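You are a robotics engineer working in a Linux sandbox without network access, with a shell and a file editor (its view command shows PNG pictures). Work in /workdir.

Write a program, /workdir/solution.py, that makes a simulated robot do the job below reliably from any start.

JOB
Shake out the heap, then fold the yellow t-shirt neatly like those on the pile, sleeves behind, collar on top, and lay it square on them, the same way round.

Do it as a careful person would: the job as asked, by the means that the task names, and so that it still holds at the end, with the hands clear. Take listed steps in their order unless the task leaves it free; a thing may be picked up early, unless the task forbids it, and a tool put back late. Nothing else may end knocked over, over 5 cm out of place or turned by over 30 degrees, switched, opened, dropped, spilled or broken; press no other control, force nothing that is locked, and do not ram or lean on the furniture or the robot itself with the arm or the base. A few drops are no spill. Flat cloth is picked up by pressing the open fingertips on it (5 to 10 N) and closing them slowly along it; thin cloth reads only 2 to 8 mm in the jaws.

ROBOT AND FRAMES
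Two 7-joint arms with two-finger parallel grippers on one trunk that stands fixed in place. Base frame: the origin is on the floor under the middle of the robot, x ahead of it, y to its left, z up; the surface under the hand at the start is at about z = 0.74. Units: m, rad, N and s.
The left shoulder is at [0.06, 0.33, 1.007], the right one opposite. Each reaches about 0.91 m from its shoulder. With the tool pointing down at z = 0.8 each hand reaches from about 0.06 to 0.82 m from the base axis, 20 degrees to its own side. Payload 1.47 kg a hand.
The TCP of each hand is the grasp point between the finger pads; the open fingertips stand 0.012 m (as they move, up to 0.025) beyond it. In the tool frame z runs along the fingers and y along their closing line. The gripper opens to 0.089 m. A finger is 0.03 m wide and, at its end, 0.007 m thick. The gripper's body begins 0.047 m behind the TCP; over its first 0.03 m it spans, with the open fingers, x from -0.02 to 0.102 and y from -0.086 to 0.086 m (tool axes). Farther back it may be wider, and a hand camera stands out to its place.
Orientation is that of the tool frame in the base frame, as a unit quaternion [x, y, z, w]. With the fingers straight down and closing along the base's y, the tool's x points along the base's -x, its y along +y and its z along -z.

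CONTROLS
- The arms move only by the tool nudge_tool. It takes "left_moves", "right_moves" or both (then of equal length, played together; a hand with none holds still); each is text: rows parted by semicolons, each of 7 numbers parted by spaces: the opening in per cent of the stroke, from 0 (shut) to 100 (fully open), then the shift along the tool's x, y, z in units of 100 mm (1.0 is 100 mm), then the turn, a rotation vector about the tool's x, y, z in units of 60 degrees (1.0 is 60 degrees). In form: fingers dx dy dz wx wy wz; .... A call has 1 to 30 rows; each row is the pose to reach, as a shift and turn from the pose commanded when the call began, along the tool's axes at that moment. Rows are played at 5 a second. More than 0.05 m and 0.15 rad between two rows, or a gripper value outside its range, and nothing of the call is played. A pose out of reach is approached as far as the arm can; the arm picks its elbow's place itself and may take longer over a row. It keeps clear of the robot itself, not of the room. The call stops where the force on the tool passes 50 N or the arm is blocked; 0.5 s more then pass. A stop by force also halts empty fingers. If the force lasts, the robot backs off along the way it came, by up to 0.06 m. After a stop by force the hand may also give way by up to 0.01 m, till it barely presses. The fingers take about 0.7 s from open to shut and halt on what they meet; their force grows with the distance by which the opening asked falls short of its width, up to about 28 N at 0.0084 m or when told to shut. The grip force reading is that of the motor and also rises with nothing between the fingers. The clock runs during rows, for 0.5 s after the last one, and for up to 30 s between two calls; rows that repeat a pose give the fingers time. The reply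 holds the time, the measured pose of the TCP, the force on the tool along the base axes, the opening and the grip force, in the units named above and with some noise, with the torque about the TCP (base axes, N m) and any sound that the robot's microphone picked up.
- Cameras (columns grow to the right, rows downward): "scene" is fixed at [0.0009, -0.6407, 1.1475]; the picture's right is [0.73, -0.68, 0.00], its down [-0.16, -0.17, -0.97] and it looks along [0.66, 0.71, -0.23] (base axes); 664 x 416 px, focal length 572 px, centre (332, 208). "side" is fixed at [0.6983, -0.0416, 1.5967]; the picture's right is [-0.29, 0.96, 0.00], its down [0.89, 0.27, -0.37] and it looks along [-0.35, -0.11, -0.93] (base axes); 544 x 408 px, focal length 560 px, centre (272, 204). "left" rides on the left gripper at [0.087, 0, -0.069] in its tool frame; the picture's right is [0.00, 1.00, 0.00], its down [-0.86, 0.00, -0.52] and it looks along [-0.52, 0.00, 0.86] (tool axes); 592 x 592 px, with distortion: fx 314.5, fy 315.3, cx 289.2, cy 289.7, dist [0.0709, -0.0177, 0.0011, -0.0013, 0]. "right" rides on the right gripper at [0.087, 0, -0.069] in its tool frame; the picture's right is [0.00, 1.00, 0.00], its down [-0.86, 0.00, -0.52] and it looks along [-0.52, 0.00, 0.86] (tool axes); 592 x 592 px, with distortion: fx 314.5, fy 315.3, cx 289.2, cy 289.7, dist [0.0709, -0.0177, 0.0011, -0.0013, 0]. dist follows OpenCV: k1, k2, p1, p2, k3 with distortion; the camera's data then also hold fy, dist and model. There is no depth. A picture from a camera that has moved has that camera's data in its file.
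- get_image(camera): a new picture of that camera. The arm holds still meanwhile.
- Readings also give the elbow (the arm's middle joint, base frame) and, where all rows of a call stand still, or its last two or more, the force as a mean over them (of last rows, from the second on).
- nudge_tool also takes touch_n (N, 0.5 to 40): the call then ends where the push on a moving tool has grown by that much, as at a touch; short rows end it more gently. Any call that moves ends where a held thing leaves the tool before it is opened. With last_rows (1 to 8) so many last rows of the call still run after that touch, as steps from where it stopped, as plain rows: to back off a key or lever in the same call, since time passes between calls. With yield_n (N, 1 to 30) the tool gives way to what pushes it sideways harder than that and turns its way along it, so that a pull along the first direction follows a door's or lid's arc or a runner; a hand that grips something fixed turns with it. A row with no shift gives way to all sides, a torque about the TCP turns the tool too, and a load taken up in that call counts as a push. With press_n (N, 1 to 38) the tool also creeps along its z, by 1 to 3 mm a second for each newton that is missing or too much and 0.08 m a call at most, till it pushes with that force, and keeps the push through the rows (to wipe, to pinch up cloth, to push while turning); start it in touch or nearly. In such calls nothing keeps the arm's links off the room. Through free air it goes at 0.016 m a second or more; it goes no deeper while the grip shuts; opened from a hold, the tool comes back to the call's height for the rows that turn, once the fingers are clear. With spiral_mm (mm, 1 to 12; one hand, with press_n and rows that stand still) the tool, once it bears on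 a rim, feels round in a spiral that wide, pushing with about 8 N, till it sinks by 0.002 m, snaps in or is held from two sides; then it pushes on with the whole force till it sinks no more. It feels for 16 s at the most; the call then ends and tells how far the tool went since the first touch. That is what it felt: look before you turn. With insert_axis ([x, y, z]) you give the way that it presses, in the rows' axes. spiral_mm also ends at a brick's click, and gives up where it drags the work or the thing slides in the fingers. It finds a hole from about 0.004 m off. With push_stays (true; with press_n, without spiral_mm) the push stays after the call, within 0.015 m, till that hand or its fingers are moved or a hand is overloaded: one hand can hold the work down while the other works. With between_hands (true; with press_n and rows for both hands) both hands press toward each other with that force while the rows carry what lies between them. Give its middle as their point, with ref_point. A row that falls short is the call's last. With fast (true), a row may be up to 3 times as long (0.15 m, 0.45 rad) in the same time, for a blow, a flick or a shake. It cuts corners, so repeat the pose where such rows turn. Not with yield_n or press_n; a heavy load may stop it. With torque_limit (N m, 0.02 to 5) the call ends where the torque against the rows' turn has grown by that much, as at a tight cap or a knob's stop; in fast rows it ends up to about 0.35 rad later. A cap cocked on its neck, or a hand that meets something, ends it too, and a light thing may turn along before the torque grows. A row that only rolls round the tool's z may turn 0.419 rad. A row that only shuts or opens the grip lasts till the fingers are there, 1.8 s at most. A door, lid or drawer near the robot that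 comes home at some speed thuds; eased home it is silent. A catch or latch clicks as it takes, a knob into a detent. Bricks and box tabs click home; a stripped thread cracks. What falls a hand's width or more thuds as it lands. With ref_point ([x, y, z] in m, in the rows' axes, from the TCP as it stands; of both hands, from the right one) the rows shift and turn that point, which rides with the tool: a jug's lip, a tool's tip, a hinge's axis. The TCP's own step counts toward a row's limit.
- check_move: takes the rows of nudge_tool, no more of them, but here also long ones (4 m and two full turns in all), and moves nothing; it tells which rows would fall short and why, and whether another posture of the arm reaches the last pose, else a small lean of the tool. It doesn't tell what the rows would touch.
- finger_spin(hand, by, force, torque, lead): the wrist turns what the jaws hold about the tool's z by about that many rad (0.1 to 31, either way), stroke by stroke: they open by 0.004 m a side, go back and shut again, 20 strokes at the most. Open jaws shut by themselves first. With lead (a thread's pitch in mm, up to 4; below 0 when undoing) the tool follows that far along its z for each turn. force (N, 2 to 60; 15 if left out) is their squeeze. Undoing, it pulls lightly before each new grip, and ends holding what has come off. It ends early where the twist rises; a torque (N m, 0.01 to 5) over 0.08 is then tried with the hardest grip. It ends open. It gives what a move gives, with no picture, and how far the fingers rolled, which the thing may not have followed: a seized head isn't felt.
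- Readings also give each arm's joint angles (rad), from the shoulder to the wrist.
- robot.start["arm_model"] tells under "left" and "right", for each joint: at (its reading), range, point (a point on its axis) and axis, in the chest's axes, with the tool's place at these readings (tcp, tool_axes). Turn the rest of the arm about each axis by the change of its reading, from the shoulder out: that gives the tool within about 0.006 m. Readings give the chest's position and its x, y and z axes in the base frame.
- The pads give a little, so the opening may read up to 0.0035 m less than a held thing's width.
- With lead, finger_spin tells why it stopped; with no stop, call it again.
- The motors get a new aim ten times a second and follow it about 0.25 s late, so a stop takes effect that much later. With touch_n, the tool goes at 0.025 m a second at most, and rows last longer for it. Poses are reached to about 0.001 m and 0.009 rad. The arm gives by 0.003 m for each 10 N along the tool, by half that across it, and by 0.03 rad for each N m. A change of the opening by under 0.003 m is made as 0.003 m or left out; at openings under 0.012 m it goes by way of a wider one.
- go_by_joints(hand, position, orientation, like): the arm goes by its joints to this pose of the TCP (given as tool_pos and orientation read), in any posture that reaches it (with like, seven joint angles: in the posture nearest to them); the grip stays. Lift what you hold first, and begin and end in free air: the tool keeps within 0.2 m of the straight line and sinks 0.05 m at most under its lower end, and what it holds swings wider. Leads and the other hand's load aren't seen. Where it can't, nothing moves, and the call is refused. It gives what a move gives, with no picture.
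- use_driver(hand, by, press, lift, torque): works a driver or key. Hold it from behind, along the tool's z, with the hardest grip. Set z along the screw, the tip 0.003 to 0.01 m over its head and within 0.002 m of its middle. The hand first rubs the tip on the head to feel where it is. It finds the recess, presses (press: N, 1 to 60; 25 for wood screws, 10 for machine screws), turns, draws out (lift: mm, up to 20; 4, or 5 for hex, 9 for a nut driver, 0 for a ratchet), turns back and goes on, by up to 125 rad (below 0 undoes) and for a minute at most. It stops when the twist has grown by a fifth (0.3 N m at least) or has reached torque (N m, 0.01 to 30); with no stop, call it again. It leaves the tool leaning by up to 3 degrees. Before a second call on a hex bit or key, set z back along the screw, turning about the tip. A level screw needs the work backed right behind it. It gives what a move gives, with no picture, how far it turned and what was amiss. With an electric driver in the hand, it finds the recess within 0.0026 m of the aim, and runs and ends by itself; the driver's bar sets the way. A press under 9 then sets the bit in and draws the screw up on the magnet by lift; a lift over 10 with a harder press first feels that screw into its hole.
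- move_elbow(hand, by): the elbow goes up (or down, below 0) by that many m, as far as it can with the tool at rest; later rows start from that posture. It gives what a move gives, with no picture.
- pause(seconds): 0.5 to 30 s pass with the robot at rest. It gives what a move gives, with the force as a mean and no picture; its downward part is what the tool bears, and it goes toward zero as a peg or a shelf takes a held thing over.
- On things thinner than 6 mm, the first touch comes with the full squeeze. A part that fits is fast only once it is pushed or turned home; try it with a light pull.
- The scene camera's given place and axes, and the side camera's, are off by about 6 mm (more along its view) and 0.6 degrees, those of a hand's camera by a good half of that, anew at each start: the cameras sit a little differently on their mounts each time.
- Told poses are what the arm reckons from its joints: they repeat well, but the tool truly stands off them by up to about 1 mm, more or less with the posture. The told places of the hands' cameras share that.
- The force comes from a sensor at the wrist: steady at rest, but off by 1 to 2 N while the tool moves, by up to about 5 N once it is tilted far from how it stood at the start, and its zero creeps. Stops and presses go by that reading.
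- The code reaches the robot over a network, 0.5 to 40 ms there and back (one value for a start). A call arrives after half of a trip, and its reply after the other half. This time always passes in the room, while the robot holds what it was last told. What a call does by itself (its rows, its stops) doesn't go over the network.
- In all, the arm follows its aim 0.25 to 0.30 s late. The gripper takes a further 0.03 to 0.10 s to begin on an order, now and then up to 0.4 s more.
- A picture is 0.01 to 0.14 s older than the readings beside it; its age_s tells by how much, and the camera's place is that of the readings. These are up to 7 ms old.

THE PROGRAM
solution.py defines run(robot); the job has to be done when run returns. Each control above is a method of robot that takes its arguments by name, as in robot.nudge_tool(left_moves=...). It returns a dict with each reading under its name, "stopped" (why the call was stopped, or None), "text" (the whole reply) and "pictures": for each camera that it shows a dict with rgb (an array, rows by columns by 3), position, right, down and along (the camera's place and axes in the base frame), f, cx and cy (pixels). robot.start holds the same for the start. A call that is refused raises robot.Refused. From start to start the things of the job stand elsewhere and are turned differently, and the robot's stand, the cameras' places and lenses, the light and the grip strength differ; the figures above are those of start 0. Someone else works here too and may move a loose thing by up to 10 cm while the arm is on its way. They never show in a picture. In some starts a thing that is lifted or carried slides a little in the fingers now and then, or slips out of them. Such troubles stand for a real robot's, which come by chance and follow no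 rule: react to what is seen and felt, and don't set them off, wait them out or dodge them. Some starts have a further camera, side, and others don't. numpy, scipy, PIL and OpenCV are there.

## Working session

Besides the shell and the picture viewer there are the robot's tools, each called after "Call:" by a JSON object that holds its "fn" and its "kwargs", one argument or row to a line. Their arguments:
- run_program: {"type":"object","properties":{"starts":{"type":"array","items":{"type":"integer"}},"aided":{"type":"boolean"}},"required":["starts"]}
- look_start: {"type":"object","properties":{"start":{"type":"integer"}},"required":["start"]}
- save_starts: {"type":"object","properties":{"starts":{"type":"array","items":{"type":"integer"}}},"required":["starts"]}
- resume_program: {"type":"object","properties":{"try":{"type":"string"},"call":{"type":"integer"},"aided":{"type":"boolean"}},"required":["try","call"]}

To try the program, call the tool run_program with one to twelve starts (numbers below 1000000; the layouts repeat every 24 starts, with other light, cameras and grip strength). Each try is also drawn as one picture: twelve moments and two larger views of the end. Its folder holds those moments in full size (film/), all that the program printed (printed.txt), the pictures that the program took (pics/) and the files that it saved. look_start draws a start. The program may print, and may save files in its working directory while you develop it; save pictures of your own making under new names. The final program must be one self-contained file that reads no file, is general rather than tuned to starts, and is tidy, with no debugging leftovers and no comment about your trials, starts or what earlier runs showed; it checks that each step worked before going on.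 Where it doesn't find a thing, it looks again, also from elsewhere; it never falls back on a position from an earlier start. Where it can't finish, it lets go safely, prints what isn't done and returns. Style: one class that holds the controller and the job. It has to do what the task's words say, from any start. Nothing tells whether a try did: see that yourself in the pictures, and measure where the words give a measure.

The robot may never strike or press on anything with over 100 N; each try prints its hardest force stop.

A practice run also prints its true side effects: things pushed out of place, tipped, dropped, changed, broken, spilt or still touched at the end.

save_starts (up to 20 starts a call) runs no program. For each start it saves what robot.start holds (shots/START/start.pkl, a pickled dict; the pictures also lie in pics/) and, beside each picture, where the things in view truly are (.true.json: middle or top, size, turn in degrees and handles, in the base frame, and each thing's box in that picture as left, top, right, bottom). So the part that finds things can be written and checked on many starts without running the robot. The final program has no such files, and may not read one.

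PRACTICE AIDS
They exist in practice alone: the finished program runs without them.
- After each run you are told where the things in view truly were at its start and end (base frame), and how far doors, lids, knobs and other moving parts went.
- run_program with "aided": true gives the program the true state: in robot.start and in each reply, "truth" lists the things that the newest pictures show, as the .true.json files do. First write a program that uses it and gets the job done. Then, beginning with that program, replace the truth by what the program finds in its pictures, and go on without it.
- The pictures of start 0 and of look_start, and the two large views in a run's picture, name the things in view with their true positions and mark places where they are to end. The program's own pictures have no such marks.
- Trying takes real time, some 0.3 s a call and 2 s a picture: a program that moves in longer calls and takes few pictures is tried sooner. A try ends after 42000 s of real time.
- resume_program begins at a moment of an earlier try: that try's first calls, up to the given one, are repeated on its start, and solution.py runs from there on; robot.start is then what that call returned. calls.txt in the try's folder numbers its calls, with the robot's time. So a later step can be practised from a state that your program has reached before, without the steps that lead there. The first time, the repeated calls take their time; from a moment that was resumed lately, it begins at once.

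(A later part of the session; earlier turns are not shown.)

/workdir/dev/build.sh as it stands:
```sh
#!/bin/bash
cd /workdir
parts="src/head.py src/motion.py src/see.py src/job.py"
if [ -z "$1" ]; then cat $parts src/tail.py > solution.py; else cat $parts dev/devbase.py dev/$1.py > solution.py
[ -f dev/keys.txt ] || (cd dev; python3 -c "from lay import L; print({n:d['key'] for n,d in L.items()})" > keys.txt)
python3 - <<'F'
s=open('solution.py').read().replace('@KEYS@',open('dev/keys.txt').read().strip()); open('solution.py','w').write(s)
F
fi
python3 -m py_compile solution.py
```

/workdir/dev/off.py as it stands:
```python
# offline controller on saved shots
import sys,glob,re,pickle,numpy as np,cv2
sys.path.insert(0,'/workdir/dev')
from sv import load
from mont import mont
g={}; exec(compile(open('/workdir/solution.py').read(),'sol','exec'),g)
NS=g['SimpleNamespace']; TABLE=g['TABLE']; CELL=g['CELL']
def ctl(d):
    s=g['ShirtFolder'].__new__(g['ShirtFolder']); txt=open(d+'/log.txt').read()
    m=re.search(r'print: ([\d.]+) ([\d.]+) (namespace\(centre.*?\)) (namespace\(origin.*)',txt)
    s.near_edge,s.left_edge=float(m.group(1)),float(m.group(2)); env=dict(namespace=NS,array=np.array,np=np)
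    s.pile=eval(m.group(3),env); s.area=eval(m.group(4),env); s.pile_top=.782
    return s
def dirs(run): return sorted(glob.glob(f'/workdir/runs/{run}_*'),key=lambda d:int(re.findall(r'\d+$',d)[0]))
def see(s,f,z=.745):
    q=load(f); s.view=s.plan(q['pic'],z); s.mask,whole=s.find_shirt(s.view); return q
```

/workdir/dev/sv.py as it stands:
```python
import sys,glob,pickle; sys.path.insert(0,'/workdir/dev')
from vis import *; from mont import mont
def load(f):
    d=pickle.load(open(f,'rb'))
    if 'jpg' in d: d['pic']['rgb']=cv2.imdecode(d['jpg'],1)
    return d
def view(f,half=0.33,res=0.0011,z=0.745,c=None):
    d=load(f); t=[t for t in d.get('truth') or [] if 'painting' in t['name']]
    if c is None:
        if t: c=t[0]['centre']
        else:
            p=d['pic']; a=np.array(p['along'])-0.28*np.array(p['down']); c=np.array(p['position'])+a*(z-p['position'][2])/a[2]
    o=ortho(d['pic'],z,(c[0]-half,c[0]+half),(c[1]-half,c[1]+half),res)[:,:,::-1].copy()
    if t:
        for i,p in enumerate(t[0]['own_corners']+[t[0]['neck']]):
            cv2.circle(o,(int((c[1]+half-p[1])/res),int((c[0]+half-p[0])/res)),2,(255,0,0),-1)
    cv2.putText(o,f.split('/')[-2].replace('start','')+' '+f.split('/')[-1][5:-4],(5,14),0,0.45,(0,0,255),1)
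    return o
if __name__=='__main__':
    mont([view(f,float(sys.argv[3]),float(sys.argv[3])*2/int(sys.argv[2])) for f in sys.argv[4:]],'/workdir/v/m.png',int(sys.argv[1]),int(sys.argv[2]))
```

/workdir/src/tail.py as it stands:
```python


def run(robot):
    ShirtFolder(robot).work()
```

```bash
cd /workdir; sed -n 330,640p src/job.py; cat dev/devbase.py dev/e14.py
```

```text
        return np.abs(left - right).mean() + max(2.6 * shirt.half - shirt.length, 0)

    def spread(self, place):
        """Shake the shirt out until it lies flat on its face, with its hem toward the robot; its frame."""
        self.look(place, 1.2, 0.3)
        shakes = lays = misses = 0
        for _ in range(14):
            hem = self.find_hem(self.mask)
            if hem is None or misses > 3:
                pairs = self.corner_pairs(shakes > 1 and shakes % 2 == 0)
            else:
                shirt = self.square_up(self.mask, hem, 0.04, 0.21 if lays else 0.14)
                face_up = (self.view.printed & self.mask).sum() * CELL ** 2 > 0.004
                spots = self.hem_spots(shirt, face_up, 0.022 + 0.005 * (misses % 3))
                if not self.can_take(*spots.values()):
                    pairs = self.edge_pairs(shirt, [((-1, side), (0.4, side)) for side in (1, -1)]) + self.corner_pairs(True)
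                elif lays > 3 or (lays and shirt.half < 0.352 * shirt.length):
                    pairs = self.edge_pairs(shirt, [((0.6, 1), (0.6, -1)), ((1, 0.6), (1, -0.6))]) + self.corner_pairs(False)
                elif lays and not face_up and self.unevenness(shirt) < 0.005 + 0.004 * lays:
                    return shirt
                else:
                    pairs = None
            if pairs is None:
                done = self.shake_by_hem(shirt, spots)
                lays += done
            else:
                done = self.shake_by_corners(pairs, misses)
                shakes, lays = shakes + done, 0
            misses = 0 if done else misses + 1
            if done and not self.camera_error['left']:
                self.calibrate('left', self.in_frame(self.area, 0.2), 1.3, TABLE + 0.005)
            self.look()
        raise RuntimeError('the shirt would not lie flat')

    # ---- folding ----

    def fold_over(self, spot, target):
        """With the hand that is better placed, pinch the cloth's edge at a spot and lay it over to the target."""
        out = self.unit(spot - target)
        grips = {hand: self.grip(hand, spot, out) for hand in HANDS}

        def awkward(hand):
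            distances = [np.linalg.norm(place - SHOULDER[hand][:2]) for place in (spot, target)]
            return grips[hand].cost + max(distances) + 8 * max(0.31 - distances[0], 0)
        hand = min(HANDS, key=awkward)
        if self.take({hand: grips[hand]}):
            start = self.aim[hand]
            span = np.linalg.norm(target - spot)
            self.move({hand: [self.pose(hand, start[:2] + share * (target - start[:2]), TABLE + 0.014 + rise * span, lean=start[4:6])
                              for share, rise in ARC]}, 0.16)
            self.let_go([hand], {hand: -0.008 * out})

    def fold_side(self, shirt, side, along, line, flat):
        """Fold one side of the shirt over a line along it, by the edge that lay at this place when it was flat.

        Earlier folds swing the cloth round the neck; the edge is taken where it is now and laid as from where it was.
        """
        aside = side * self.across(shirt.up)
        rays = [-0.008, 0.0, 0.008]
        edge = self.in_frame(shirt, along) + self.extent(flat, self.in_frame(shirt, along), aside, rays) * aside
        sleeve = along > shirt.length / 2
        pivot = self.in_frame(shirt, 0.86 * shirt.length if sleeve else along, side * 0.06)
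        for attempt in range(4):
            if self.extent(self.mask, self.in_frame(shirt, along), aside, rays) < line + 0.03:
                return
            swing = self.shoulder_angle(self.mask, shirt, pivot, side) - self.shoulder_angle(flat, shirt, pivot, side)
            way = self.heading(self.bearing(edge - pivot) + 0.9 * side * np.clip(swing, 0, 0.35) * sleeve)
            reach = self.extent(self.mask, pivot, way, rays) - 0.023 - 0.005 * attempt
            was = self.to_frame(shirt, pivot + reach * self.unit(edge - pivot))
            self.fold_over(pivot + reach * way, self.in_frame(shirt, was[0], 2 * side * line - was[1]))
            self.look()
        raise RuntimeError('a side would not fold')

    def shoulder_angle(self, mask, shirt, pivot, side):
        """The angle from the way to the collar, at which a circle round the pivot meets the shoulder."""
        angles = np.arange(0.6, 2.4, 0.01)
        circle = pivot + 0.115 * self.heading(self.bearing(shirt.up) + side * angles).T
        return angles[np.argmax(self.sample(mask, circle))]

    def fold_sides(self, shirt):
        """Fold both sides and their sleeves onto the back; the frame of the strip that is left."""
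        flat = self.mask
        for along, inset in ((0.024, 0.008), (0.72 * shirt.length, 0.009)):
            for side in (-1, 1):
                self.fold_side(shirt, side, along, self.pile.width / 2 - inset, flat)
        return self.square_up(self.mask, shirt, 0.03, 0.37)

    def strain(self, hand, strip, length):
        """About how far a hand has to lean to take its shoulder of a strip, and how far off the hem is for it."""
        hem, spot = (self.in_frame(strip, along, SIDE[hand] * 0.06) - SHOULDER[hand][:2] for along in (0.03, length - 0.05))
        slant = np.clip(SIDE[hand] * (self.bearing(strip.up) - self.bearing(spot)) + 0.3, 0.05, np.pi / 2)
        return max((np.linalg.norm(spot) - 0.665) / (0.27 * np.sin(slant)) - 0.33, 0) + 4 * max(np.linalg.norm(hem) - 0.78, 0)

    def folding_place(self, strip):
        """Where the strip is best folded in half: clear of the pile, with both ends in easy reach and little way to go."""
        ends = self.in_frame(strip, ENDS * strip.length)
        rim = np.meshgrid(np.linspace(0.0, strip.length + 0.01, 9), (-0.1, 0.1))
        best, place = np.inf, None
        for x, y, turn in itertools.product(np.arange(-10, 3) / 100, np.arange(-24, 5) / 100, np.arange(-10, 5) / 20):
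            up = self.heading(self.bearing(strip.up) + turn)
            frame = SimpleNamespace(origin=ends[0] + [x, y] - ENDS[0] * strip.length * up, up=up)
            outline = self.in_frame(frame, *rim).reshape(-1, 2)
            room = np.array([outline[:, 0].min() - self.near_edge - 0.03, self.pile_distance(outline).min() - 0.02, frame.origin[0] - 0.28])
            ways = np.linalg.norm(self.in_frame(frame, ENDS * strip.length) - ends, axis=1)
            cost = (10 * np.maximum(-room, 0).sum() + 0.7 * sum(self.strain(hand, frame, strip.length) for hand in HANDS)
                    + 0.4 * ways.sum() + 0.05 * (ways > 0.001).sum())
            if cost < best:
                best, place = cost, frame
        return place

    def bring_in_reach(self, strip):
        """Walk the strip to its place for folding, first by one end and then by the other, which keeps it straight."""
        goals = self.in_frame(self.folding_place(strip), ENDS * strip.length)
        for index, goal in enumerate(goals):
            ends = self.in_frame(strip, ENDS * strip.length)
            start, pivot = ends[index], ends[1 - index]
            up = self.unit(goal - pivot) * (1 if index else -1)
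            if index:
                goal = pivot + np.linalg.norm(start - pivot) * up
            if np.linalg.norm(goal - start) > 0.02:
                self.drag(start, goal, self.wrap(self.bearing(up) - self.bearing(strip.up)), strip.up)
                strip = SimpleNamespace(origin=goal - ENDS[index] * strip.length * up, up=up)
                self.look(self.in_frame(strip, 0.15))
                strip = self.square_up(self.mask, strip, 0.08, 0.33)
        return strip

    def shoulder_grip(self, hand, strip, attempt):
        """The grip on the strip's end beside the collar, with the low corner of a leaning finger well on the cloth."""
        aside = SIDE[hand] * self.across(strip.up)
        edge = min(self.extent(self.mask, self.in_frame(strip, strip.length - back), aside, [0.0]) for back in (0.045, 0.06))
        catch, side = 0.035 + 0.005 * attempt, SPAN
        for _ in range(2):
            end = self.extent(self.mask, self.in_frame(strip, 0.2), strip.up, SIDE[hand] * (side + np.linspace(-0.01, 0.01, 7)))
            grip = self.grip(hand, self.in_frame(strip, 0.2 + end - catch, SIDE[hand] * side), strip.up,
                             self.heading(self.bearing(strip.up) + self.facing[hand]), splay=-self.splay[hand] * aside,
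                             roll_limit=2.8, opening=(catch + 0.02) / STROKE, tilt=0.09)
            slant = abs(grip.pose[4:6] @ self.across(grip.line)) + max(grip.line @ aside, 0)
            side = np.clip(edge - 0.02 - 0.02 * slant - 0.004 * attempt, 0.05, SPAN)
        return grip

    def take_shoulders(self, strip):
        """Pinch the strip's end on both sides of the collar; for each hand its place in the frame, or None."""
        rolls = {hand: abs(self.bearing(strip.up) + SIDE[hand] * np.pi / 2 - self.bearing(
            self.outward(hand, self.in_frame(strip, strip.length - 0.05, SIDE[hand] * SPAN)))) for hand in HANDS}
        inward = max(HANDS, key=rolls.get) if max(rolls.values()) > 2.2 else None
        self.splay = {hand: 0.3 if hand == inward else 0.1 for hand in HANDS}
        self.facing = {hand: SIDE[hand] * np.pi / 2 * (-1 if hand == inward else 1) for hand in HANDS}
        grips, empty = {}, HANDS
        for attempt in range(3):
            grips.update({hand: self.shoulder_grip(hand, strip, attempt) for hand in empty})
            empty = self.pinch({hand: grips[hand] for hand in empty}, 0.006)
            if not empty:
                return {hand: self.to_frame(strip, grip.spot) for hand, grip in grips.items()}
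        self.let_go([hand for hand in HANDS if hand not in empty])
        return None

    def fold_half(self, strip):
        """With both hands, lay the shoulders onto the hem; the frame of the packet."""
        for _ in range(2):
            strip = self.square_up(self.mask, strip, 0.06, 0.34)
            spots = self.take_shoulders(strip)
            if spots:
                break
            self.look(self.in_frame(strip, 0.1))
        else:
            raise RuntimeError('the shoulders would not be taken')
        ways = {}
        for hand, (start, side) in spots.items():
            span = 2 * start - strip.length + 0.045
            ways[hand] = [self.holding(hand, strip, start - share * span, side, TABLE + 0.02 + 0.9 * rise * span) for share, rise in ARC]
        self.carry(ways, 0.16)
        self.let_go(HANDS, dict.fromkeys(HANDS, -0.025 * strip.up))
        return self.look_at_packet(self.in_frame(strip, 0.1), -strip.up)

    def look_at_packet(self, place, up):
        """The frame of the folded shirt, which has to be square, of the pile's size and with its print in the middle."""
        self.look(place, 1.22, 0.3, TABLE + 0.012)
        packet = self.find_packet(self.mask, up)
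        middle = SimpleNamespace(origin=self.in_frame(packet, packet.length / 2), up=packet.up)
        beyond = np.abs(self.to_frame(middle, self.outline(self.mask))) - [packet.length / 2, packet.half]
        printed = self.to_frame(packet, self.places(self.view.printed & self.mask))
        if (abs(2 * packet.half - self.pile.width) > 0.042 or abs(packet.length - self.pile.length) > 0.035 or beyond.max() > 0.022
                or len(printed) * CELL ** 2 < 0.004 or abs(printed[:, 1].mean()) > 0.03):
            raise RuntimeError('the fold is not neat')
        return packet

    # ---- stacking ----

    def turning_place(self):
        """Where the packet's middle is to lie once it is turned: clear of the pile and in reach of both hands."""
        best, place = np.inf, None
        for along, side, turn in itertools.product(np.arange(0.08, 0.31, 0.02), np.arange(-0.2, 0.17, 0.02), np.arange(-0.4, 0.41, 0.1)):
            frame = SimpleNamespace(origin=self.in_frame(self.area, along, side), up=self.heading(self.bearing(self.area.up) + turn))
            room = np.array([frame.origin[0] - self.near_edge, self.left_edge - frame.origin[1], self.pile_distance(frame.origin)]) - 0.17
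            distances = np.array([np.linalg.norm(self.in_frame(frame, 0.045, SIDE[hand] * 0.06) - SHOULDER[hand][:2]) for hand in HANDS])
            cost = (10 * np.maximum(-room, 0).sum() + 2 * np.maximum(np.abs(distances - 0.55) - 0.18, 0).sum() + 0.3 * abs(side)
                    + 0.3 * abs(along - 0.12) + 0.03 * abs(self.wrap(self.bearing(frame.up) - self.bearing(self.pile.up))) + 0.06 * abs(turn))
            if cost < best:
                best, place = cost, frame
        return place

    def turn_round(self, packet):
        """Turn the packet on the table until its collar points away, like those on the pile; its frame then."""
        goal = self.turning_place()
        for _ in range(4):
            if packet.up @ goal.up > 0.85:
                return packet
            turn = self.wrap(self.bearing(goal.up) - self.bearing(packet.up))
            self.drag(self.in_frame(packet, packet.length / 2), goal.origin, 1.05 * turn, self.across(packet.up))
            packet = self.look_at_packet(goal.origin + [0.02, 0.0], goal.up)
        raise RuntimeError('the folded shirt would not turn')

    def carrying_share(self):
        """How far from its fold the packet is taken, as a share of its length: less where the pile is far off."""
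        pile = self.pile
        for share in (0.7, 0.66, 0.62):
            places = {hand: pile.centre + (share - 0.5) * pile.length * pile.up + SIDE[hand] * 0.07 * self.across(pile.up) for hand in HANDS}
            if all(np.linalg.norm(place - SHOULDER[hand][:2]) < 0.87 for hand, place in places.items()):
                return share
        return 0.57

    def take_sides(self, packet, along, attempt):
        """Pinch all layers of the packet at both sides; for each hand its place across the packet, or None."""
        catch, tilt = 0.033 + 0.005 * attempt, 0.38
        grips, sides = {}, {}
        for hand in HANDS:
            aside = SIDE[hand] * self.across(packet.up)
            sides[hand] = SIDE[hand] * (self.extent(self.mask, self.in_frame(packet, along), aside, np.linspace(-0.015, 0.015, 7)) - catch)
            grips[hand] = self.grip(hand, self.in_frame(packet, along, sides[hand]), aside, packet.up,
                                    opening=(catch + 0.018) / STROKE, tilt=tilt)
        self.facing, self.splay = dict.fromkeys(HANDS, 0.0), dict.fromkeys(HANDS, tilt)
        return sides if self.take(grips, 0.012, 0.005) else None

    def stack(self, packet):
        """Carry the packet by its sides and lay it on the pile, the fold first."""
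        for attempt in range(3):
            self.look_at_pile()
            drop = self.carrying_share() * packet.length
            sides = self.take_sides(packet, drop, attempt)
            if sides:
                break
            packet = self.look_at_packet(self.in_frame(packet, 0.12), packet.up)
        else:
            raise RuntimeError('the folded shirt would not be taken')
        pile, top = self.pile, self.pile_top
        half, middle = (sides['left'] - sides['right']) / 2 + 0.01, (sides['left'] + sides['right']) / 2
        start = SimpleNamespace(origin=self.in_frame(packet, 0.0, middle), up=packet.up)
        goal = SimpleNamespace(origin=pile.centre - packet.length / 2 * pile.up + middle * self.across(pile.up), up=pile.up)
        self.carry(self.pair(start, half, [(drop - 0.004, TABLE + 0.04), (0.75 * drop, TABLE + 0.6 * drop),
                                           (0.5 * drop, top + drop + 0.03)]), 0.15)
        self.carry(self.pair(goal, half, [(0.4 * drop, top + drop + 0.02)]), 0.2, 2)
        self.carry(self.pair(goal, half, [(0.45 * drop, top + 0.85 * drop), (0.75 * drop, top + 0.55 * drop),
                                          (0.97 * drop, top + 0.04), (drop, top + 0.021)]), 0.1)
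        self.let_go(HANDS, {hand: 0.03 * SIDE[hand] * self.across(goal.up) for hand in HANDS}, 40.0)

    def lies_square(self):
        """Whether, from above, no cloth stands out far beyond the pile and the print on top is where the pile has it."""
        pile = self.pile
        view = self.view_from('right', pile.centre, 1.22, 0.25, self.pile_top + 0.013)
        for mask in self.blobs(view.cloth, 0.018):
            if self.sample(mask, pile.centre):
                printed = self.places(view.printed & mask)
                beyond = np.abs((self.outline(mask) - pile.centre) @ np.c_[pile.up, self.across(pile.up)]) - [pile.length / 2, pile.width / 2]
                return beyond.max() < 0.037 and len(printed) > 0 and np.linalg.norm(printed.mean(0) - pile.mark) < 0.035
        return False

    def take_off(self):
        """Lift the shirt off the pile again."""
        for along in (-0.03, 0.0, 0.03):
            grip = self.grip('right', self.pile.centre + along * self.pile.up, self.pile.up, anchor=0.0)
            if self.take({'right': grip}, self.pile_top - TABLE + 0.025):
                self.carry({'right': [self.shifted('right', UP * 0.42)]})
                return
        raise LookupError('the shirt is on the pile, but not square on it')

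    # ---- the job ----

    def fold_and_stack(self, place):
        for rounds_left in (2, 1, 0):
            try:
                strip = self.bring_in_reach(self.fold_sides(self.spread(place)))
                self.stack(self.turn_round(self.fold_half(strip)))
                if self.lies_square():
                    return
                if not rounds_left:
                    raise LookupError('the shirt is on the pile, but not square on it')
                self.take_off()
                raise RuntimeError('the shirt did not lie square on the pile')
            except RuntimeError as trouble:
                print(f'This round failed: {trouble}.')
                self.put_down()
                place = self.in_frame(self.area, 0.2)
        raise LookupError('the shirt is not folded and not on the pile')

    def work(self):
        try:
            place = self.locate(self.survey())
            self.calibrate('right', self.pile.centre, 1.2, self.pile_top)
            self.look_at_pile()
            self.fold_and_stack(place)
        except (LookupError, self.robot.Refused) as trouble:
            print(f'Not done: {trouble}.')
            self.put_down()
        self.travel({hand: self.parked(hand) for hand in HANDS})

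import pickle, time, sys, traceback
LOG=open('log.txt','a')
def print(*a,**k):
    LOG.write('  print: '+' '.join(map(str,a))+'\n'); LOG.flush()
def f3(v): return '['+' '.join('%.3f'%x for x in np.ravel(v))+']'
class Spy:
    def __init__(s,robot):
        s.r=robot; s.start=robot.start; s.Refused=robot.Refused; s.n=0; s.t=robot.start.get('t',0); s.t0=time.time(); s.last=robot.start; s.truth=robot.start.get('truth'); s.tag=''
    def log(s,*a): LOG.write('[%d %.1f|%.0f] '%(s.n,s.t,time.time()-s.t0)+' '.join(map(str,a))+'\n'); LOG.flush()
    def note(s,name,r,kw):
        s.n+=1; s.t=r.get('t',s.t); s.last=r
        hs=[h for h in HANDS if kw.get(h+'_moves') or kw.get('hand')==h] or HANDS
        s.log('  .',name[:5],len((kw.get('left_moves') or kw.get('right_moves') or '').split(';')),{k:v for k,v in kw.items() if 'moves' not in k} or '',
              *['%s%s F%s g%.4f/%.0f q(%s)'%(h[0].upper(),f3(r[h+'_tool_pos']),r[h+'_force'],r[h+'_finger_gap'],r[h+'_grip_force'],' '.join('%.1f'%x for x in r[h+'_joint angles'])) for h in hs])
        for l in r['text'].split('\n'):
            if not l.startswith(('left_','right_','t:','chest','left joints','right joints')): s.log('  >>',l[:230])
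        return r
    def nudge_tool(s,**kw): return s.note('nudge',s.r.nudge_tool(**kw),kw)
    def pause(s,**kw): return s.note('pause',s.r.pause(**kw),kw)
    def __getattr__(s,name):
        def call(**kw):
            try: r=getattr(s.r,name)(**kw)
            except s.Refused as e: s.n+=1; s.log('  >> refused',name,kw.get('hand'),str(e)[:200]); raise
            return s.note(name,r,{k:(f3(v) if isinstance(v,list) else v) for k,v in kw.items() if k not in('orientation','position')})
        return call
    def get_image(s,camera):
        r=s.r.get_image(camera=camera); s.n+=1; s.truth=r.get('truth')
        t=[q for q in s.truth or [] if 'painting' in q['name']]
        s.log('  pic',camera,s.tag,*([f3(t[0]['own_corners']),f3(t[0]['neck']),t[0]['lies_open'],t[0]['top_z'],f3(np.array(t[0]['corners'])[:,:2])] if t else []),*([f3([*q['centre'],q['yaw']]) for q in s.truth or [] if 'folded' in q['name']] if s.tag in('pile','end','slid') else []))
        p={k:v for k,v in r['pictures'][camera].items() if k!='rgb'}
        pickle.dump({'pic':p,'cam':camera,'tag':s.tag,'n':s.n,'jpg':cv2.imencode('.png',r['pictures'][camera]['rgb'])[1],'state':{k:v for k,v in s.last.items() if k not in('pictures','arm_model')},'truth':s.truth},open('shot_%03d_%s_%s.pkl'%(s.n,camera,s.tag),'wb'))
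        return r
def run(robot):
    spy=Spy(robot)
    try: Dev(spy).work()
    except Exception as e:
        traceback.print_exc(file=LOG); sys.stdout.write('ERR '+repr(e)[:200]+'\n')
    spy.log('end'); LOG.flush()
KEYS=@KEYS@
class Dev(ShirtFolder):
    def picture(s,hand):
        f=sys._getframe(1); names=[]
        while f: names.append(f.f_code.co_name); f=f.f_back
        for key,tag in (('overview','over'),('calibrate','cal'),('look_at_pile','pile'),('spread','lay'),('fold_side','side'),('bring_in_reach','moved'),('turn_round','turned'),('stack','again'),('look_at_packet','half'),('fold_half','side'),('lies_square','end'),('work','end')):
            if key in names: s.robot.tag=tag; break
        return super().picture(hand)
    def survey(s):
        r=super().survey(); print(s.near_edge,s.left_edge,s.pile,s.area); return r
    def unevenness(s,shirt):
        r=super().unevenness(shirt); print('lay',shirt,r); return r
    def folding_place(s,strip):
        r=super().folding_place(strip); print('place',strip,r); return r
    def take_shoulders(s,strip):
        print('shoulders',strip); return super().take_shoulders(strip)
    def shoulder_grip(s,hand,strip,attempt):
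        g=super().shoulder_grip(hand,strip,attempt)
        print('sgrip',hand,attempt,'spot',f3(s.to_frame(strip,g.spot)),'lean %.2f turn %.2f dist %.2f'%(g.pose[4:6]@s.across(g.line),s.bearing(g.line)-s.bearing(strip.up),np.linalg.norm(g.spot-SHOULDER[hand][:2])),'inward' if s.splay[hand]>.2 else ''); return g
    def find_packet(s,mask,up):
        r=super().find_packet(mask,up); print('packet',r); return r
    def take_sides(s,*a):
        print('sides',a); return super().take_sides(*a)
    def lies_square(s):
        r=super().lies_square(); print('square',r); return r
    def work(s):
        super().work()
        print(s.camera_error,s.pile); s.robot.tag='end'; s.robot.get_image(camera='scene')
```

```bash
cd /workdir; bash dev/build.sh e14; tail -5 solution.py | cut -c1-150; df -h . | tail -1
```

```text
    def lies_square(s):
        r=super().lies_square(); print('square',r); return r
    def work(s):
        super().work()
        print(s.camera_error,s.pile); s.robot.tag='end'; s.robot.get_image(camera='scene')
/dev/vda        252G  4.5G   77G   6% /
```

Call:
{"fn": "run_program", "kwargs": {
  "starts": [168,171,176,177,179,180,185,186,187,189,190,191],
  "aided": true
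}}

```text
start 168: the program ran to its end; ended at 314 s after 162 calls; force stops 0; side effects: none; picture: runs/023_start168/film.png
truly, at the start (base frame, m): yellow painting t-shirt middle [0.581, -0.052, 0.772], its own corners (two of the hem, then the upper outer ends) [[0.66, -0.063, 0.741], [0.587, -0.057, 0.741], [0.551, 0.054, 0.741], [0.621, -0.138, 0.741]], the middle of its top edge [0.503, -0.015, 0.745], 21% lying open; folded yellow t-shirt middle [0.646, -0.321, 0.771], turned -99.0 degrees
truly, at the end (base frame, m): yellow painting t-shirt middle [0.644, -0.315, 0.796], its own corners (two of the hem, then the upper outer ends) [[0.745, -0.3, 0.791], [0.729, -0.352, 0.792], [0.633, -0.299, 0.793], [0.659, -0.269, 0.796]], the middle of its top edge [0.751, -0.321, 0.788], 25% lying open; white wavy ring middle [0.59, -0.567, 0.745], turned -38.0 degrees

start 171: the program ran to its end; ended at 292 s after 168 calls; force stops 0; side effects: none; picture: runs/023_start171/film.png
truly, at the start (base frame, m): yellow painting t-shirt middle [0.519, 0.137, 0.772], its own corners (two of the hem, then the upper outer ends) [[0.593, 0.109, 0.741], [0.523, 0.131, 0.741], [0.513, 0.247, 0.741], [0.538, 0.044, 0.741]], the middle of its top edge [0.451, 0.191, 0.745], 20% lying open; folded yellow t-shirt middle [0.655, -0.157, 0.771], turned -93.0 degrees; folded yellow t-shirt middle [0.665, -0.158, 0.75], turned -96.0 degrees
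truly, at the end (base frame, m): yellow painting t-shirt middle [0.651, -0.158, 0.798], its own corners (two of the hem, then the upper outer ends) [[0.738, -0.142, 0.792], [0.737, -0.176, 0.795], [0.636, -0.203, 0.811], [0.654, -0.143, 0.804]], the middle of its top edge [0.75, -0.161, 0.783], 24% lying open; white wavy ring middle [0.59, -0.368, 0.745], turned -38.0 degrees; orange wavy ring middle [0.59, -0.493, 0.745], turned -97.0 degrees

start 176: the program ran to its end; ended at 346 s after 187 calls; force stops 0; side effects: none; picture: runs/023_start176/film.png
truly, at the start (base frame, m): yellow painting t-shirt middle [0.565, 0.359, 0.772], its own corners (two of the hem, then the upper outer ends) [[0.643, 0.375, 0.741], [0.573, 0.357, 0.741], [0.502, 0.45, 0.741], [0.631, 0.291, 0.741]], the middle of its top edge [0.479, 0.369, 0.745], 20% lying open; folded yellow t-shirt middle [0.538, 0.064, 0.771], turned -69.0 degrees; folded yellow t-shirt middle [0.546, 0.072, 0.75], turned -72.0 degrees; white wavy ring middle [0.59, -0.168, 0.745], turned -38.0 degrees
truly, at the end (base frame, m): yellow painting t-shirt middle [0.532, 0.062, 0.797], its own corners (two of the hem, then the upper outer ends) [[0.604, 0.115, 0.791], [0.624, 0.061, 0.792], [0.549, 0.022, 0.802], [0.518, 0.084, 0.793]], the middle of its top edge [0.633, 0.092, 0.783], 25% lying open; orange wavy ring middle [0.59, -0.293, 0.745], turned -97.0 degrees

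start 177: the program ran to its end; ended at 300 s after 161 calls; force stops 0; side effects: none; picture: runs/023_start177/film.png
truly, at the start (base frame, m): yellow painting t-shirt middle [0.579, -0.049, 0.772], its own corners (two of the hem, then the upper outer ends) [[0.655, -0.027, 0.741], [0.586, -0.051, 0.741], [0.509, 0.037, 0.741], [0.649, -0.112, 0.741]], the middle of its top edge [0.493, -0.045, 0.745], 20% lying open; folded yellow t-shirt middle [0.559, -0.308, 0.771], turned -75.0 degrees; folded yellow t-shirt middle [0.568, -0.295, 0.75], turned -78.0 degrees
truly, at the end (base frame, m): yellow painting t-shirt middle [0.558, -0.306, 0.8], its own corners (two of the hem, then the upper outer ends) [[0.634, -0.263, 0.789], [0.638, -0.307, 0.791], [0.544, -0.311, 0.807], [0.554, -0.31, 0.815]], the middle of its top edge [0.659, -0.278, 0.783], 24% lying open; white wavy ring middle [0.54, -0.518, 0.745], turned -38.0 degrees; folded yellow t-shirt middle [0.559, -0.308, 0.771], turned -75.0 degrees; folded yellow t-shirt middle [0.568, -0.295, 0.75], turned -78.0 degrees

start 179: the program ran to its end; ended at 316 s after 184 calls; force stops 0; side effects: none; picture: runs/023_start179/film.png
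truly, at the start (base frame, m): yellow painting t-shirt middle [0.529, -0.003, 0.772], its own corners (two of the hem, then the upper outer ends) [[0.608, -0.001, 0.741], [0.535, -0.007, 0.741], [0.483, 0.098, 0.741], [0.581, -0.082, 0.741]], the middle of its top edge [0.446, 0.022, 0.745], 21% lying open; folded yellow t-shirt middle [0.59, -0.236, 0.771], turned -73.0 degrees; folded yellow t-shirt middle [0.6, -0.225, 0.75], turned -76.0 degrees
truly, at the end (base frame, m): yellow painting t-shirt middle [0.586, -0.234, 0.798], its own corners (two of the hem, then the upper outer ends) [[0.655, -0.183, 0.79], [0.669, -0.229, 0.791], [0.563, -0.219, 0.803], [0.591, -0.253, 0.815]], the middle of its top edge [0.691, -0.215, 0.783], 25% lying open; folded yellow t-shirt middle [0.59, -0.236, 0.771], turned -73.0 degrees

start 180: the program ran to its end; ended at 297 s after 159 calls; force stops 0; side effects: none; picture: runs/023_start180/film.png
truly, at the start (base frame, m): yellow painting t-shirt middle [0.63, -0.202, 0.772], its own corners (two of the hem, then the upper outer ends) [[0.706, -0.224, 0.741], [0.635, -0.207, 0.741], [0.617, -0.092, 0.741], [0.656, -0.293, 0.741]], the middle of its top edge [0.559, -0.152, 0.745], 20% lying open; folded yellow t-shirt middle [0.642, -0.446, 0.771], turned -73.0 degrees; folded yellow t-shirt middle [0.651, -0.435, 0.75], turned -75.0 degrees
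truly, at the end (base frame, m): yellow painting t-shirt middle [0.627, -0.448, 0.797], its own corners (two of the hem, then the upper outer ends) [[0.701, -0.391, 0.79], [0.73, -0.448, 0.789], [0.637, -0.501, 0.795], [0.58, -0.407, 0.79]], the middle of its top edge [0.721, -0.403, 0.783], 27% lying open; white wavy ring middle [0.59, -0.667, 0.745], turned -38.0 degrees

start 185: the program ran to its end; ended at 307 s after 171 calls; force stops 0; side effects: none; picture: runs/023_start185/film.png
truly, at the start (base frame, m): yellow painting t-shirt middle [0.525, -0.017, 0.772], its own corners (two of the hem, then the upper outer ends) [[0.604, -0.023, 0.741], [0.531, -0.021, 0.741], [0.489, 0.088, 0.741], [0.569, -0.1, 0.741]], the middle of its top edge [0.445, 0.017, 0.745], 21% lying open; folded yellow t-shirt middle [0.621, -0.286, 0.771], turned -108.0 degrees; folded yellow t-shirt middle [0.63, -0.284, 0.75], turned -110.0 degrees
truly, at the end (base frame, m): yellow painting t-shirt middle [0.615, -0.29, 0.797], its own corners (two of the hem, then the upper outer ends) [[0.706, -0.292, 0.791], [0.685, -0.335, 0.791], [0.57, -0.35, 0.801], [0.608, -0.341, 0.816]], the middle of its top edge [0.722, -0.308, 0.783], 26% lying open; white wavy ring middle [0.59, -0.517, 0.745], turned -38.0 degrees

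start 186: the program ran to its end; ended at 307 s after 169 calls; force stops 0; side effects: none; picture: runs/023_start186/film.png
truly, at the start (base frame, m): yellow painting t-shirt middle [0.47, 0.065, 0.772], its own corners (two of the hem, then the upper outer ends) [[0.548, 0.081, 0.741], [0.477, 0.063, 0.741], [0.408, 0.157, 0.741], [0.535, -0.003, 0.741]], the middle of its top edge [0.384, 0.076, 0.745], 20% lying open; folded yellow t-shirt middle [0.692, -0.214, 0.771], turned -80.0 degrees; white wavy ring middle [0.54, -0.417, 0.745], turned -38.0 degrees; folded yellow t-shirt middle [0.703, -0.202, 0.75], turned -83.0 degrees
truly, at the end (base frame, m): yellow painting t-shirt middle [0.667, -0.201, 0.8], its own corners (two of the hem, then the upper outer ends) [[0.749, -0.164, 0.783], [0.573, -0.099, 0.742], [0.652, -0.283, 0.783], [0.649, -0.196, 0.793]], the middle of its top edge [0.791, -0.211, 0.783], 27% lying open; white wavy ring middle [0.54, -0.417, 0.745], turned -38.0 degrees; orange wavy ring middle [0.54, -0.542, 0.745], turned -97.0 degrees

start 187: the program ran to its end; ended at 304 s after 169 calls; force stops 0; side effects: none; picture: runs/023_start187/film.png
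truly, at the start (base frame, m): yellow painting t-shirt middle [0.544, 0.034, 0.772], its own corners (two of the hem, then the upper outer ends) [[0.621, 0.015, 0.741], [0.55, 0.029, 0.741], [0.526, 0.143, 0.741], [0.574, -0.056, 0.741]], the middle of its top edge [0.471, 0.08, 0.745], 21% lying open
truly, at the end (base frame, m): yellow painting t-shirt middle [0.738, -0.192, 0.798], its own corners (two of the hem, then the upper outer ends) [[0.828, -0.166, 0.792], [0.821, -0.208, 0.792], [0.726, -0.222, 0.804], [0.733, -0.146, 0.8]], the middle of its top edge [0.839, -0.203, 0.783], 25% lying open

start 189: the program ran to its end; ended at 298 s after 170 calls; force stops 0; side effects: none; picture: runs/023_start189/film.png
truly, at the start (base frame, m): yellow painting t-shirt middle [0.63, -0.032, 0.772], its own corners (two of the hem, then the upper outer ends) [[0.709, -0.039, 0.741], [0.636, -0.036, 0.741], [0.596, 0.074, 0.741], [0.672, -0.116, 0.741]], the middle of its top edge [0.55, 0.004, 0.745], 21% lying open; folded yellow t-shirt middle [0.612, -0.27, 0.771], turned -95.0 degrees; folded yellow t-shirt middle [0.622, -0.273, 0.75], turned -98.0 degrees; white wavy ring middle [0.59, -0.467, 0.745], turned -38.0 degrees
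truly, at the end (base frame, m): yellow painting t-shirt middle [0.606, -0.274, 0.799], its own corners (two of the hem, then the upper outer ends) [[0.692, -0.254, 0.791], [0.684, -0.302, 0.791], [0.589, -0.307, 0.81], [0.583, -0.246, 0.806]], the middle of its top edge [0.705, -0.299, 0.783], 25% lying open; white wavy ring middle [0.59, -0.467, 0.745], turned -38.0 degrees; folded yellow t-shirt middle [0.612, -0.27, 0.771], turned -95.0 degrees

start 190: the program ran to its end; ended at 290 s after 155 calls; force stops 0; side effects: none; picture: runs/023_start190/film.png
truly, at the start (base frame, m): yellow painting t-shirt middle [0.495, -0.027, 0.772], its own corners (two of the hem, then the upper outer ends) [[0.573, -0.035, 0.741], [0.501, -0.031, 0.741], [0.461, 0.079, 0.741], [0.537, -0.111, 0.741]], the middle of its top edge [0.415, 0.009, 0.745], 20% lying open
truly, at the end (base frame, m): yellow painting t-shirt middle [0.756, -0.229, 0.796], its own corners (two of the hem, then the upper outer ends) [[0.854, -0.201, 0.789], [0.855, -0.268, 0.79], [0.733, -0.237, 0.788], [0.764, -0.255, 0.806]], the middle of its top edge [0.863, -0.224, 0.786], 26% lying open; white wavy ring middle [0.59, -0.468, 0.745], turned -38.0 degrees

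start 191: the program ran to its end; ended at 293 s after 158 calls; force stops 0; side effects: none; picture: runs/023_start191/film.png
truly, at the start (base frame, m): yellow painting t-shirt middle [0.576, -0.004, 0.772], its own corners (two of the hem, then the upper outer ends) [[0.655, 0.003, 0.741], [0.583, -0.008, 0.741], [0.524, 0.093, 0.741], [0.633, -0.079, 0.741]], the middle of its top edge [0.492, 0.016, 0.745], 20% lying open; folded yellow t-shirt middle [0.58, -0.322, 0.771], turned -107.0 degrees; folded yellow t-shirt middle [0.589, -0.321, 0.75], turned -109.0 degrees; white wavy ring middle [0.64, -0.517, 0.745], turned -38.0 degrees
truly, at the end (base frame, m): yellow painting t-shirt middle [0.575, -0.323, 0.798], its own corners (two of the hem, then the upper outer ends) [[0.657, -0.318, 0.791], [0.641, -0.361, 0.792], [0.551, -0.334, 0.796], [0.56, -0.361, 0.811]], the middle of its top edge [0.683, -0.35, 0.783], 26% lying open; folded yellow t-shirt middle [0.58, -0.322, 0.771], turned -107.0 degrees
```

```bash
cd /workdir; cat dev/z2.py; cd dev; python3 z2.py 023 440 4 end; python3 p1.py 023; grep -h "print: \(This\|Not\|square\)" ../runs/023_*/log.txt
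```

```text
# end states, turned so that the pile's collar is up, with the pile's true outline
import sys,glob,re; sys.path.insert(0,'/workdir/dev')
from sv import *
run=sys.argv[1]; px=int(sys.argv[2]); cols=int(sys.argv[3]); tag=sys.argv[4]; ims=[]
ns=sys.argv[5:] or sorted((re.findall(r'\d+$',d)[0] for d in glob.glob(f'/workdir/runs/{run}_*')),key=int)
for n in ns:
    fs=sorted(glob.glob(f'/workdir/runs/{run}_start{n}/shot*right_{tag}.pkl'))
    if not fs: continue
    q=load(fs[-1]); pl=max((t for t in q['truth'] if 'folded' in t['name']),key=lambda t:t['centre'][2]); c=pl['centre']; a=pl['yaw']+90
    R=0.22; res=0.3/px; o=ortho(q['pic'],0.795,(c[0]-R,c[0]+R),(c[1]-R,c[1]+R),res)[:,:,::-1].copy(); m=o.shape[0]/2
    M=cv2.getRotationMatrix2D((m,m),-a,1); M[:,2]+=px/2-m; o=cv2.warpAffine(o,M,(px,px),flags=cv2.INTER_CUBIC)
    g=cv2.cvtColor(o,cv2.COLOR_BGR2LAB); g[...,0]=cv2.createCLAHE(1.5,(3,3)).apply(g[...,0]); o=cv2.cvtColor(g,cv2.COLOR_LAB2BGR)
    w,h=0.0945/res,0.1145/res; cv2.rectangle(o,(int(px/2-w),int(px/2-h)),(int(px/2+w),int(px/2+h)),(0,0,255),1)
    t=[t for t in q['truth'] if 'painting' in t['name']][0]; u=np.array([np.cos(np.radians(a)),np.sin(np.radians(a))])
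    for p in t['own_corners']+[t['neck']]:
        d=np.array(p[:2])-c[:2]; cv2.circle(o,(int(px/2-(d@[-u[1],u[0]])/res),int(px/2-d@u/res)),2,(255,0,0),-1)
    cv2.putText(o,'%s top %.3f neckz %.3f'%(n,t['top_z'],t['neck'][2]),(5,14),0,0.5,(0,0,255),1); ims.append(o)
    if n==ns[0]: print(t,pl)
mont(ims,'/workdir/v/m.png',cols,px)
{'name': 'yellow painting t-shirt', 'centre': [0.644, -0.315, 0.796], 'corners': [[0.548, -0.396, 0.791], [0.739, -0.404, 0.797], [0.753, -0.244, 0.801], [0.561, -0.223, 0.798]], 'top_z': 0.819, 'own_corners': [[0.745, -0.3, 0.791], [0.729, -0.352, 0.792], [0.633, -0.299, 0.793], [0.659, -0.269, 0.796]], 'lies_open': 0.25, 'neck': [0.751, -0.321, 0.788]} {'name': 'folded yellow t-shirt', 'centre': [0.646, -0.321, 0.771], 'size': [0.189, 0.229, 0.021], 'yaw': -99.0, 'tilt': 0, 'foot_top_z': [0.761, 0.782]}
168 | h w 0.181 l 0.211  out L 0.000 R 0.000 back 0.001 front 0.002 fill 0.96 print c [0.054 0.003] top 0.099 | t w 0.183 l 0.214  out L -0.001 R -0.000 back 0.000 front 0.004 fill 0.95 print c [0.05  0.001] top 0.095
      pile 0.216 0.177 mark [-0.059 -0.   ]: over [0.009 0.006] [-0.003  0.006] print [-0.053  0.002] 0.0086
171 | h w 0.179 l 0.219  out L 0.001 R 0.001 back 0.001 front 0.001 fill 0.94 print c [0.058 0.   ] top 0.105 | t w 0.185 l 0.220  out L -0.000 R 0.000 back 0.002 front 0.004 fill 0.94 print c [ 0.055 -0.003] top 0.101
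      pile 0.214 0.175 mark [-0.058 -0.   ]: over [0.005 0.001] [-0.004  0.008] print [-0.05  -0.003] 0.0088
176 | h w 0.187 l 0.227  out L -0.000 R 0.001 back 0.000 front 0.004 fill 0.94 print c [0.061 0.008] top 0.109 | t w 0.185 l 0.226  out L 0.000 R 0.001 back 0.000 front 0.003 fill 0.95 print c [0.059 0.009] top 0.106
      pile 0.217 0.178 mark [-0.058 -0.   ]: over [0.005 0.007] [-0.002  0.008] print [-0.051  0.01 ] 0.0085
177 | h w 0.181 l 0.224  out L 0.000 R 0.001 back -0.001 front 0.005 fill 0.95 print c [0.065 0.008] top 0.110 | t w 0.181 l 0.224  out L -0.001 R 0.001 back 0.001 front 0.004 fill 0.94 print c [0.061 0.008] top 0.106
      pile 0.217 0.179 mark [-0.059 -0.   ]: over [0.013 0.006] [-0.002  0.01 ] print [-0.047  0.008] 0.0095
179 | h w 0.187 l 0.222  out L 0.002 R 0.000 back 0.001 front 0.002 fill 0.96 print c [0.06 0.  ] top 0.107 | t w 0.189 l 0.222  out L 0.003 R 0.001 back 0.005 front 0.001 fill 0.95 print c [ 0.057 -0.001] top 0.102
      pile 0.213 0.175 mark [-0.057 -0.   ]: over [0.006 0.008] [-0.003  0.007] print [-0.05   0.001] 0.0088
180 | h w 0.187 l 0.219  out L 0.001 R 0.000 back -0.000 front 0.002 fill 0.93 print c [0.055 0.003] top 0.101 | t w 0.184 l 0.215  out L 0.001 R 0.002 back 0.003 front 0.003 fill 0.94 print c [ 0.055 -0.001] top 0.098
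      pile 0.217 0.179 mark [-0.058  0.   ]: over [0.001 0.02 ] [0.01  0.017] print [-0.058 -0.002] 0.0081
185 | h w 0.186 l 0.222  out L 0.002 R -0.000 back 0.001 front 0.003 fill 0.94 print c [0.063 0.004] top 0.108 | t w 0.186 l 0.218  out L 0.001 R 0.000 back 0.001 front 0.007 fill 0.95 print c [0.057 0.001] top 0.102
      pile 0.220 0.179 mark [-0.059  0.   ]: over [0.01 0.01] [-0.003  0.014] print [-0.044  0.003] 0.0071
186 | h w 0.176 l 0.220  out L 0.003 R 0.002 back 0.001 front 0.001 fill 0.95 print c [0.059 0.   ] top 0.106 | t w 0.179 l 0.219  out L 0.000 R 0.004 back 0.000 front 0.005 fill 0.95 print c [ 0.058 -0.001] top 0.106
      pile 0.215 0.177 mark [-0.059  0.   ]: over [0.009 0.033] [0.015 0.005] print [-0.053  0.003] 0.0088
187 | h w 0.192 l 0.219  out L 0.001 R -0.000 back 0.004 front 0.001 fill 0.94 print c [0.057 0.001] top 0.104 | t w 0.194 l 0.213  out L 0.001 R -0.000 back 0.006 front 0.005 fill 0.95 print c [0.053 0.001] top 0.097
      pile 0.216 0.177 mark [-0.059  0.   ]: over [0.004 0.006] [-0.003  0.017] print [-0.055 -0.004] 0.0084
189 | h w 0.186 l 0.217  out L 0.001 R -0.001 back 0.001 front 0.004 fill 0.93 print c [0.054 0.001] top 0.099 | t w 0.186 l 0.218  out L 0.002 R 0.000 back 0.001 front 0.003 fill 0.93 print c [0.056 0.001] top 0.100
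      pile 0.213 0.175 mark [-0.057 -0.   ]: over [0.007 0.007] [-0.004  0.017] print [-0.051 -0.003] 0.0080
190 | h w 0.189 l 0.213  out L 0.001 R 0.000 back 0.001 front 0.002 fill 0.94 print c [0.052 0.001] top 0.097 | t w 0.188 l 0.215  out L 0.001 R 0.002 back 0.001 front 0.002 fill 0.95 print c [ 0.051 -0.002] top 0.096
      pile 0.216 0.178 mark [-0.059  0.   ]: over [0.004 0.003] [-0.001  0.013] print [-0.057 -0.005] 0.0083
191 | h w 0.191 l 0.227  out L 0.002 R 0.001 back 0.000 front -0.001 fill 0.93 print c [ 0.062 -0.001] top 0.108 | t w 0.191 l 0.229  out L 0.002 R 0.003 back 0.003 front 0.006 fill 0.94 print c [ 0.063 -0.003] top 0.109
      pile 0.213 0.175 mark [-0.058 -0.   ]: over [0.01  0.007] [-0.003  0.017] print [-0.048 -0.004] 0.0089
  print: square True
  print: square True
  print: square True
  print: square True
  print: square True
  print: square True
  print: square True
  print: square True
  print: square True
  print: square True
  print: square True
  print: square True
```

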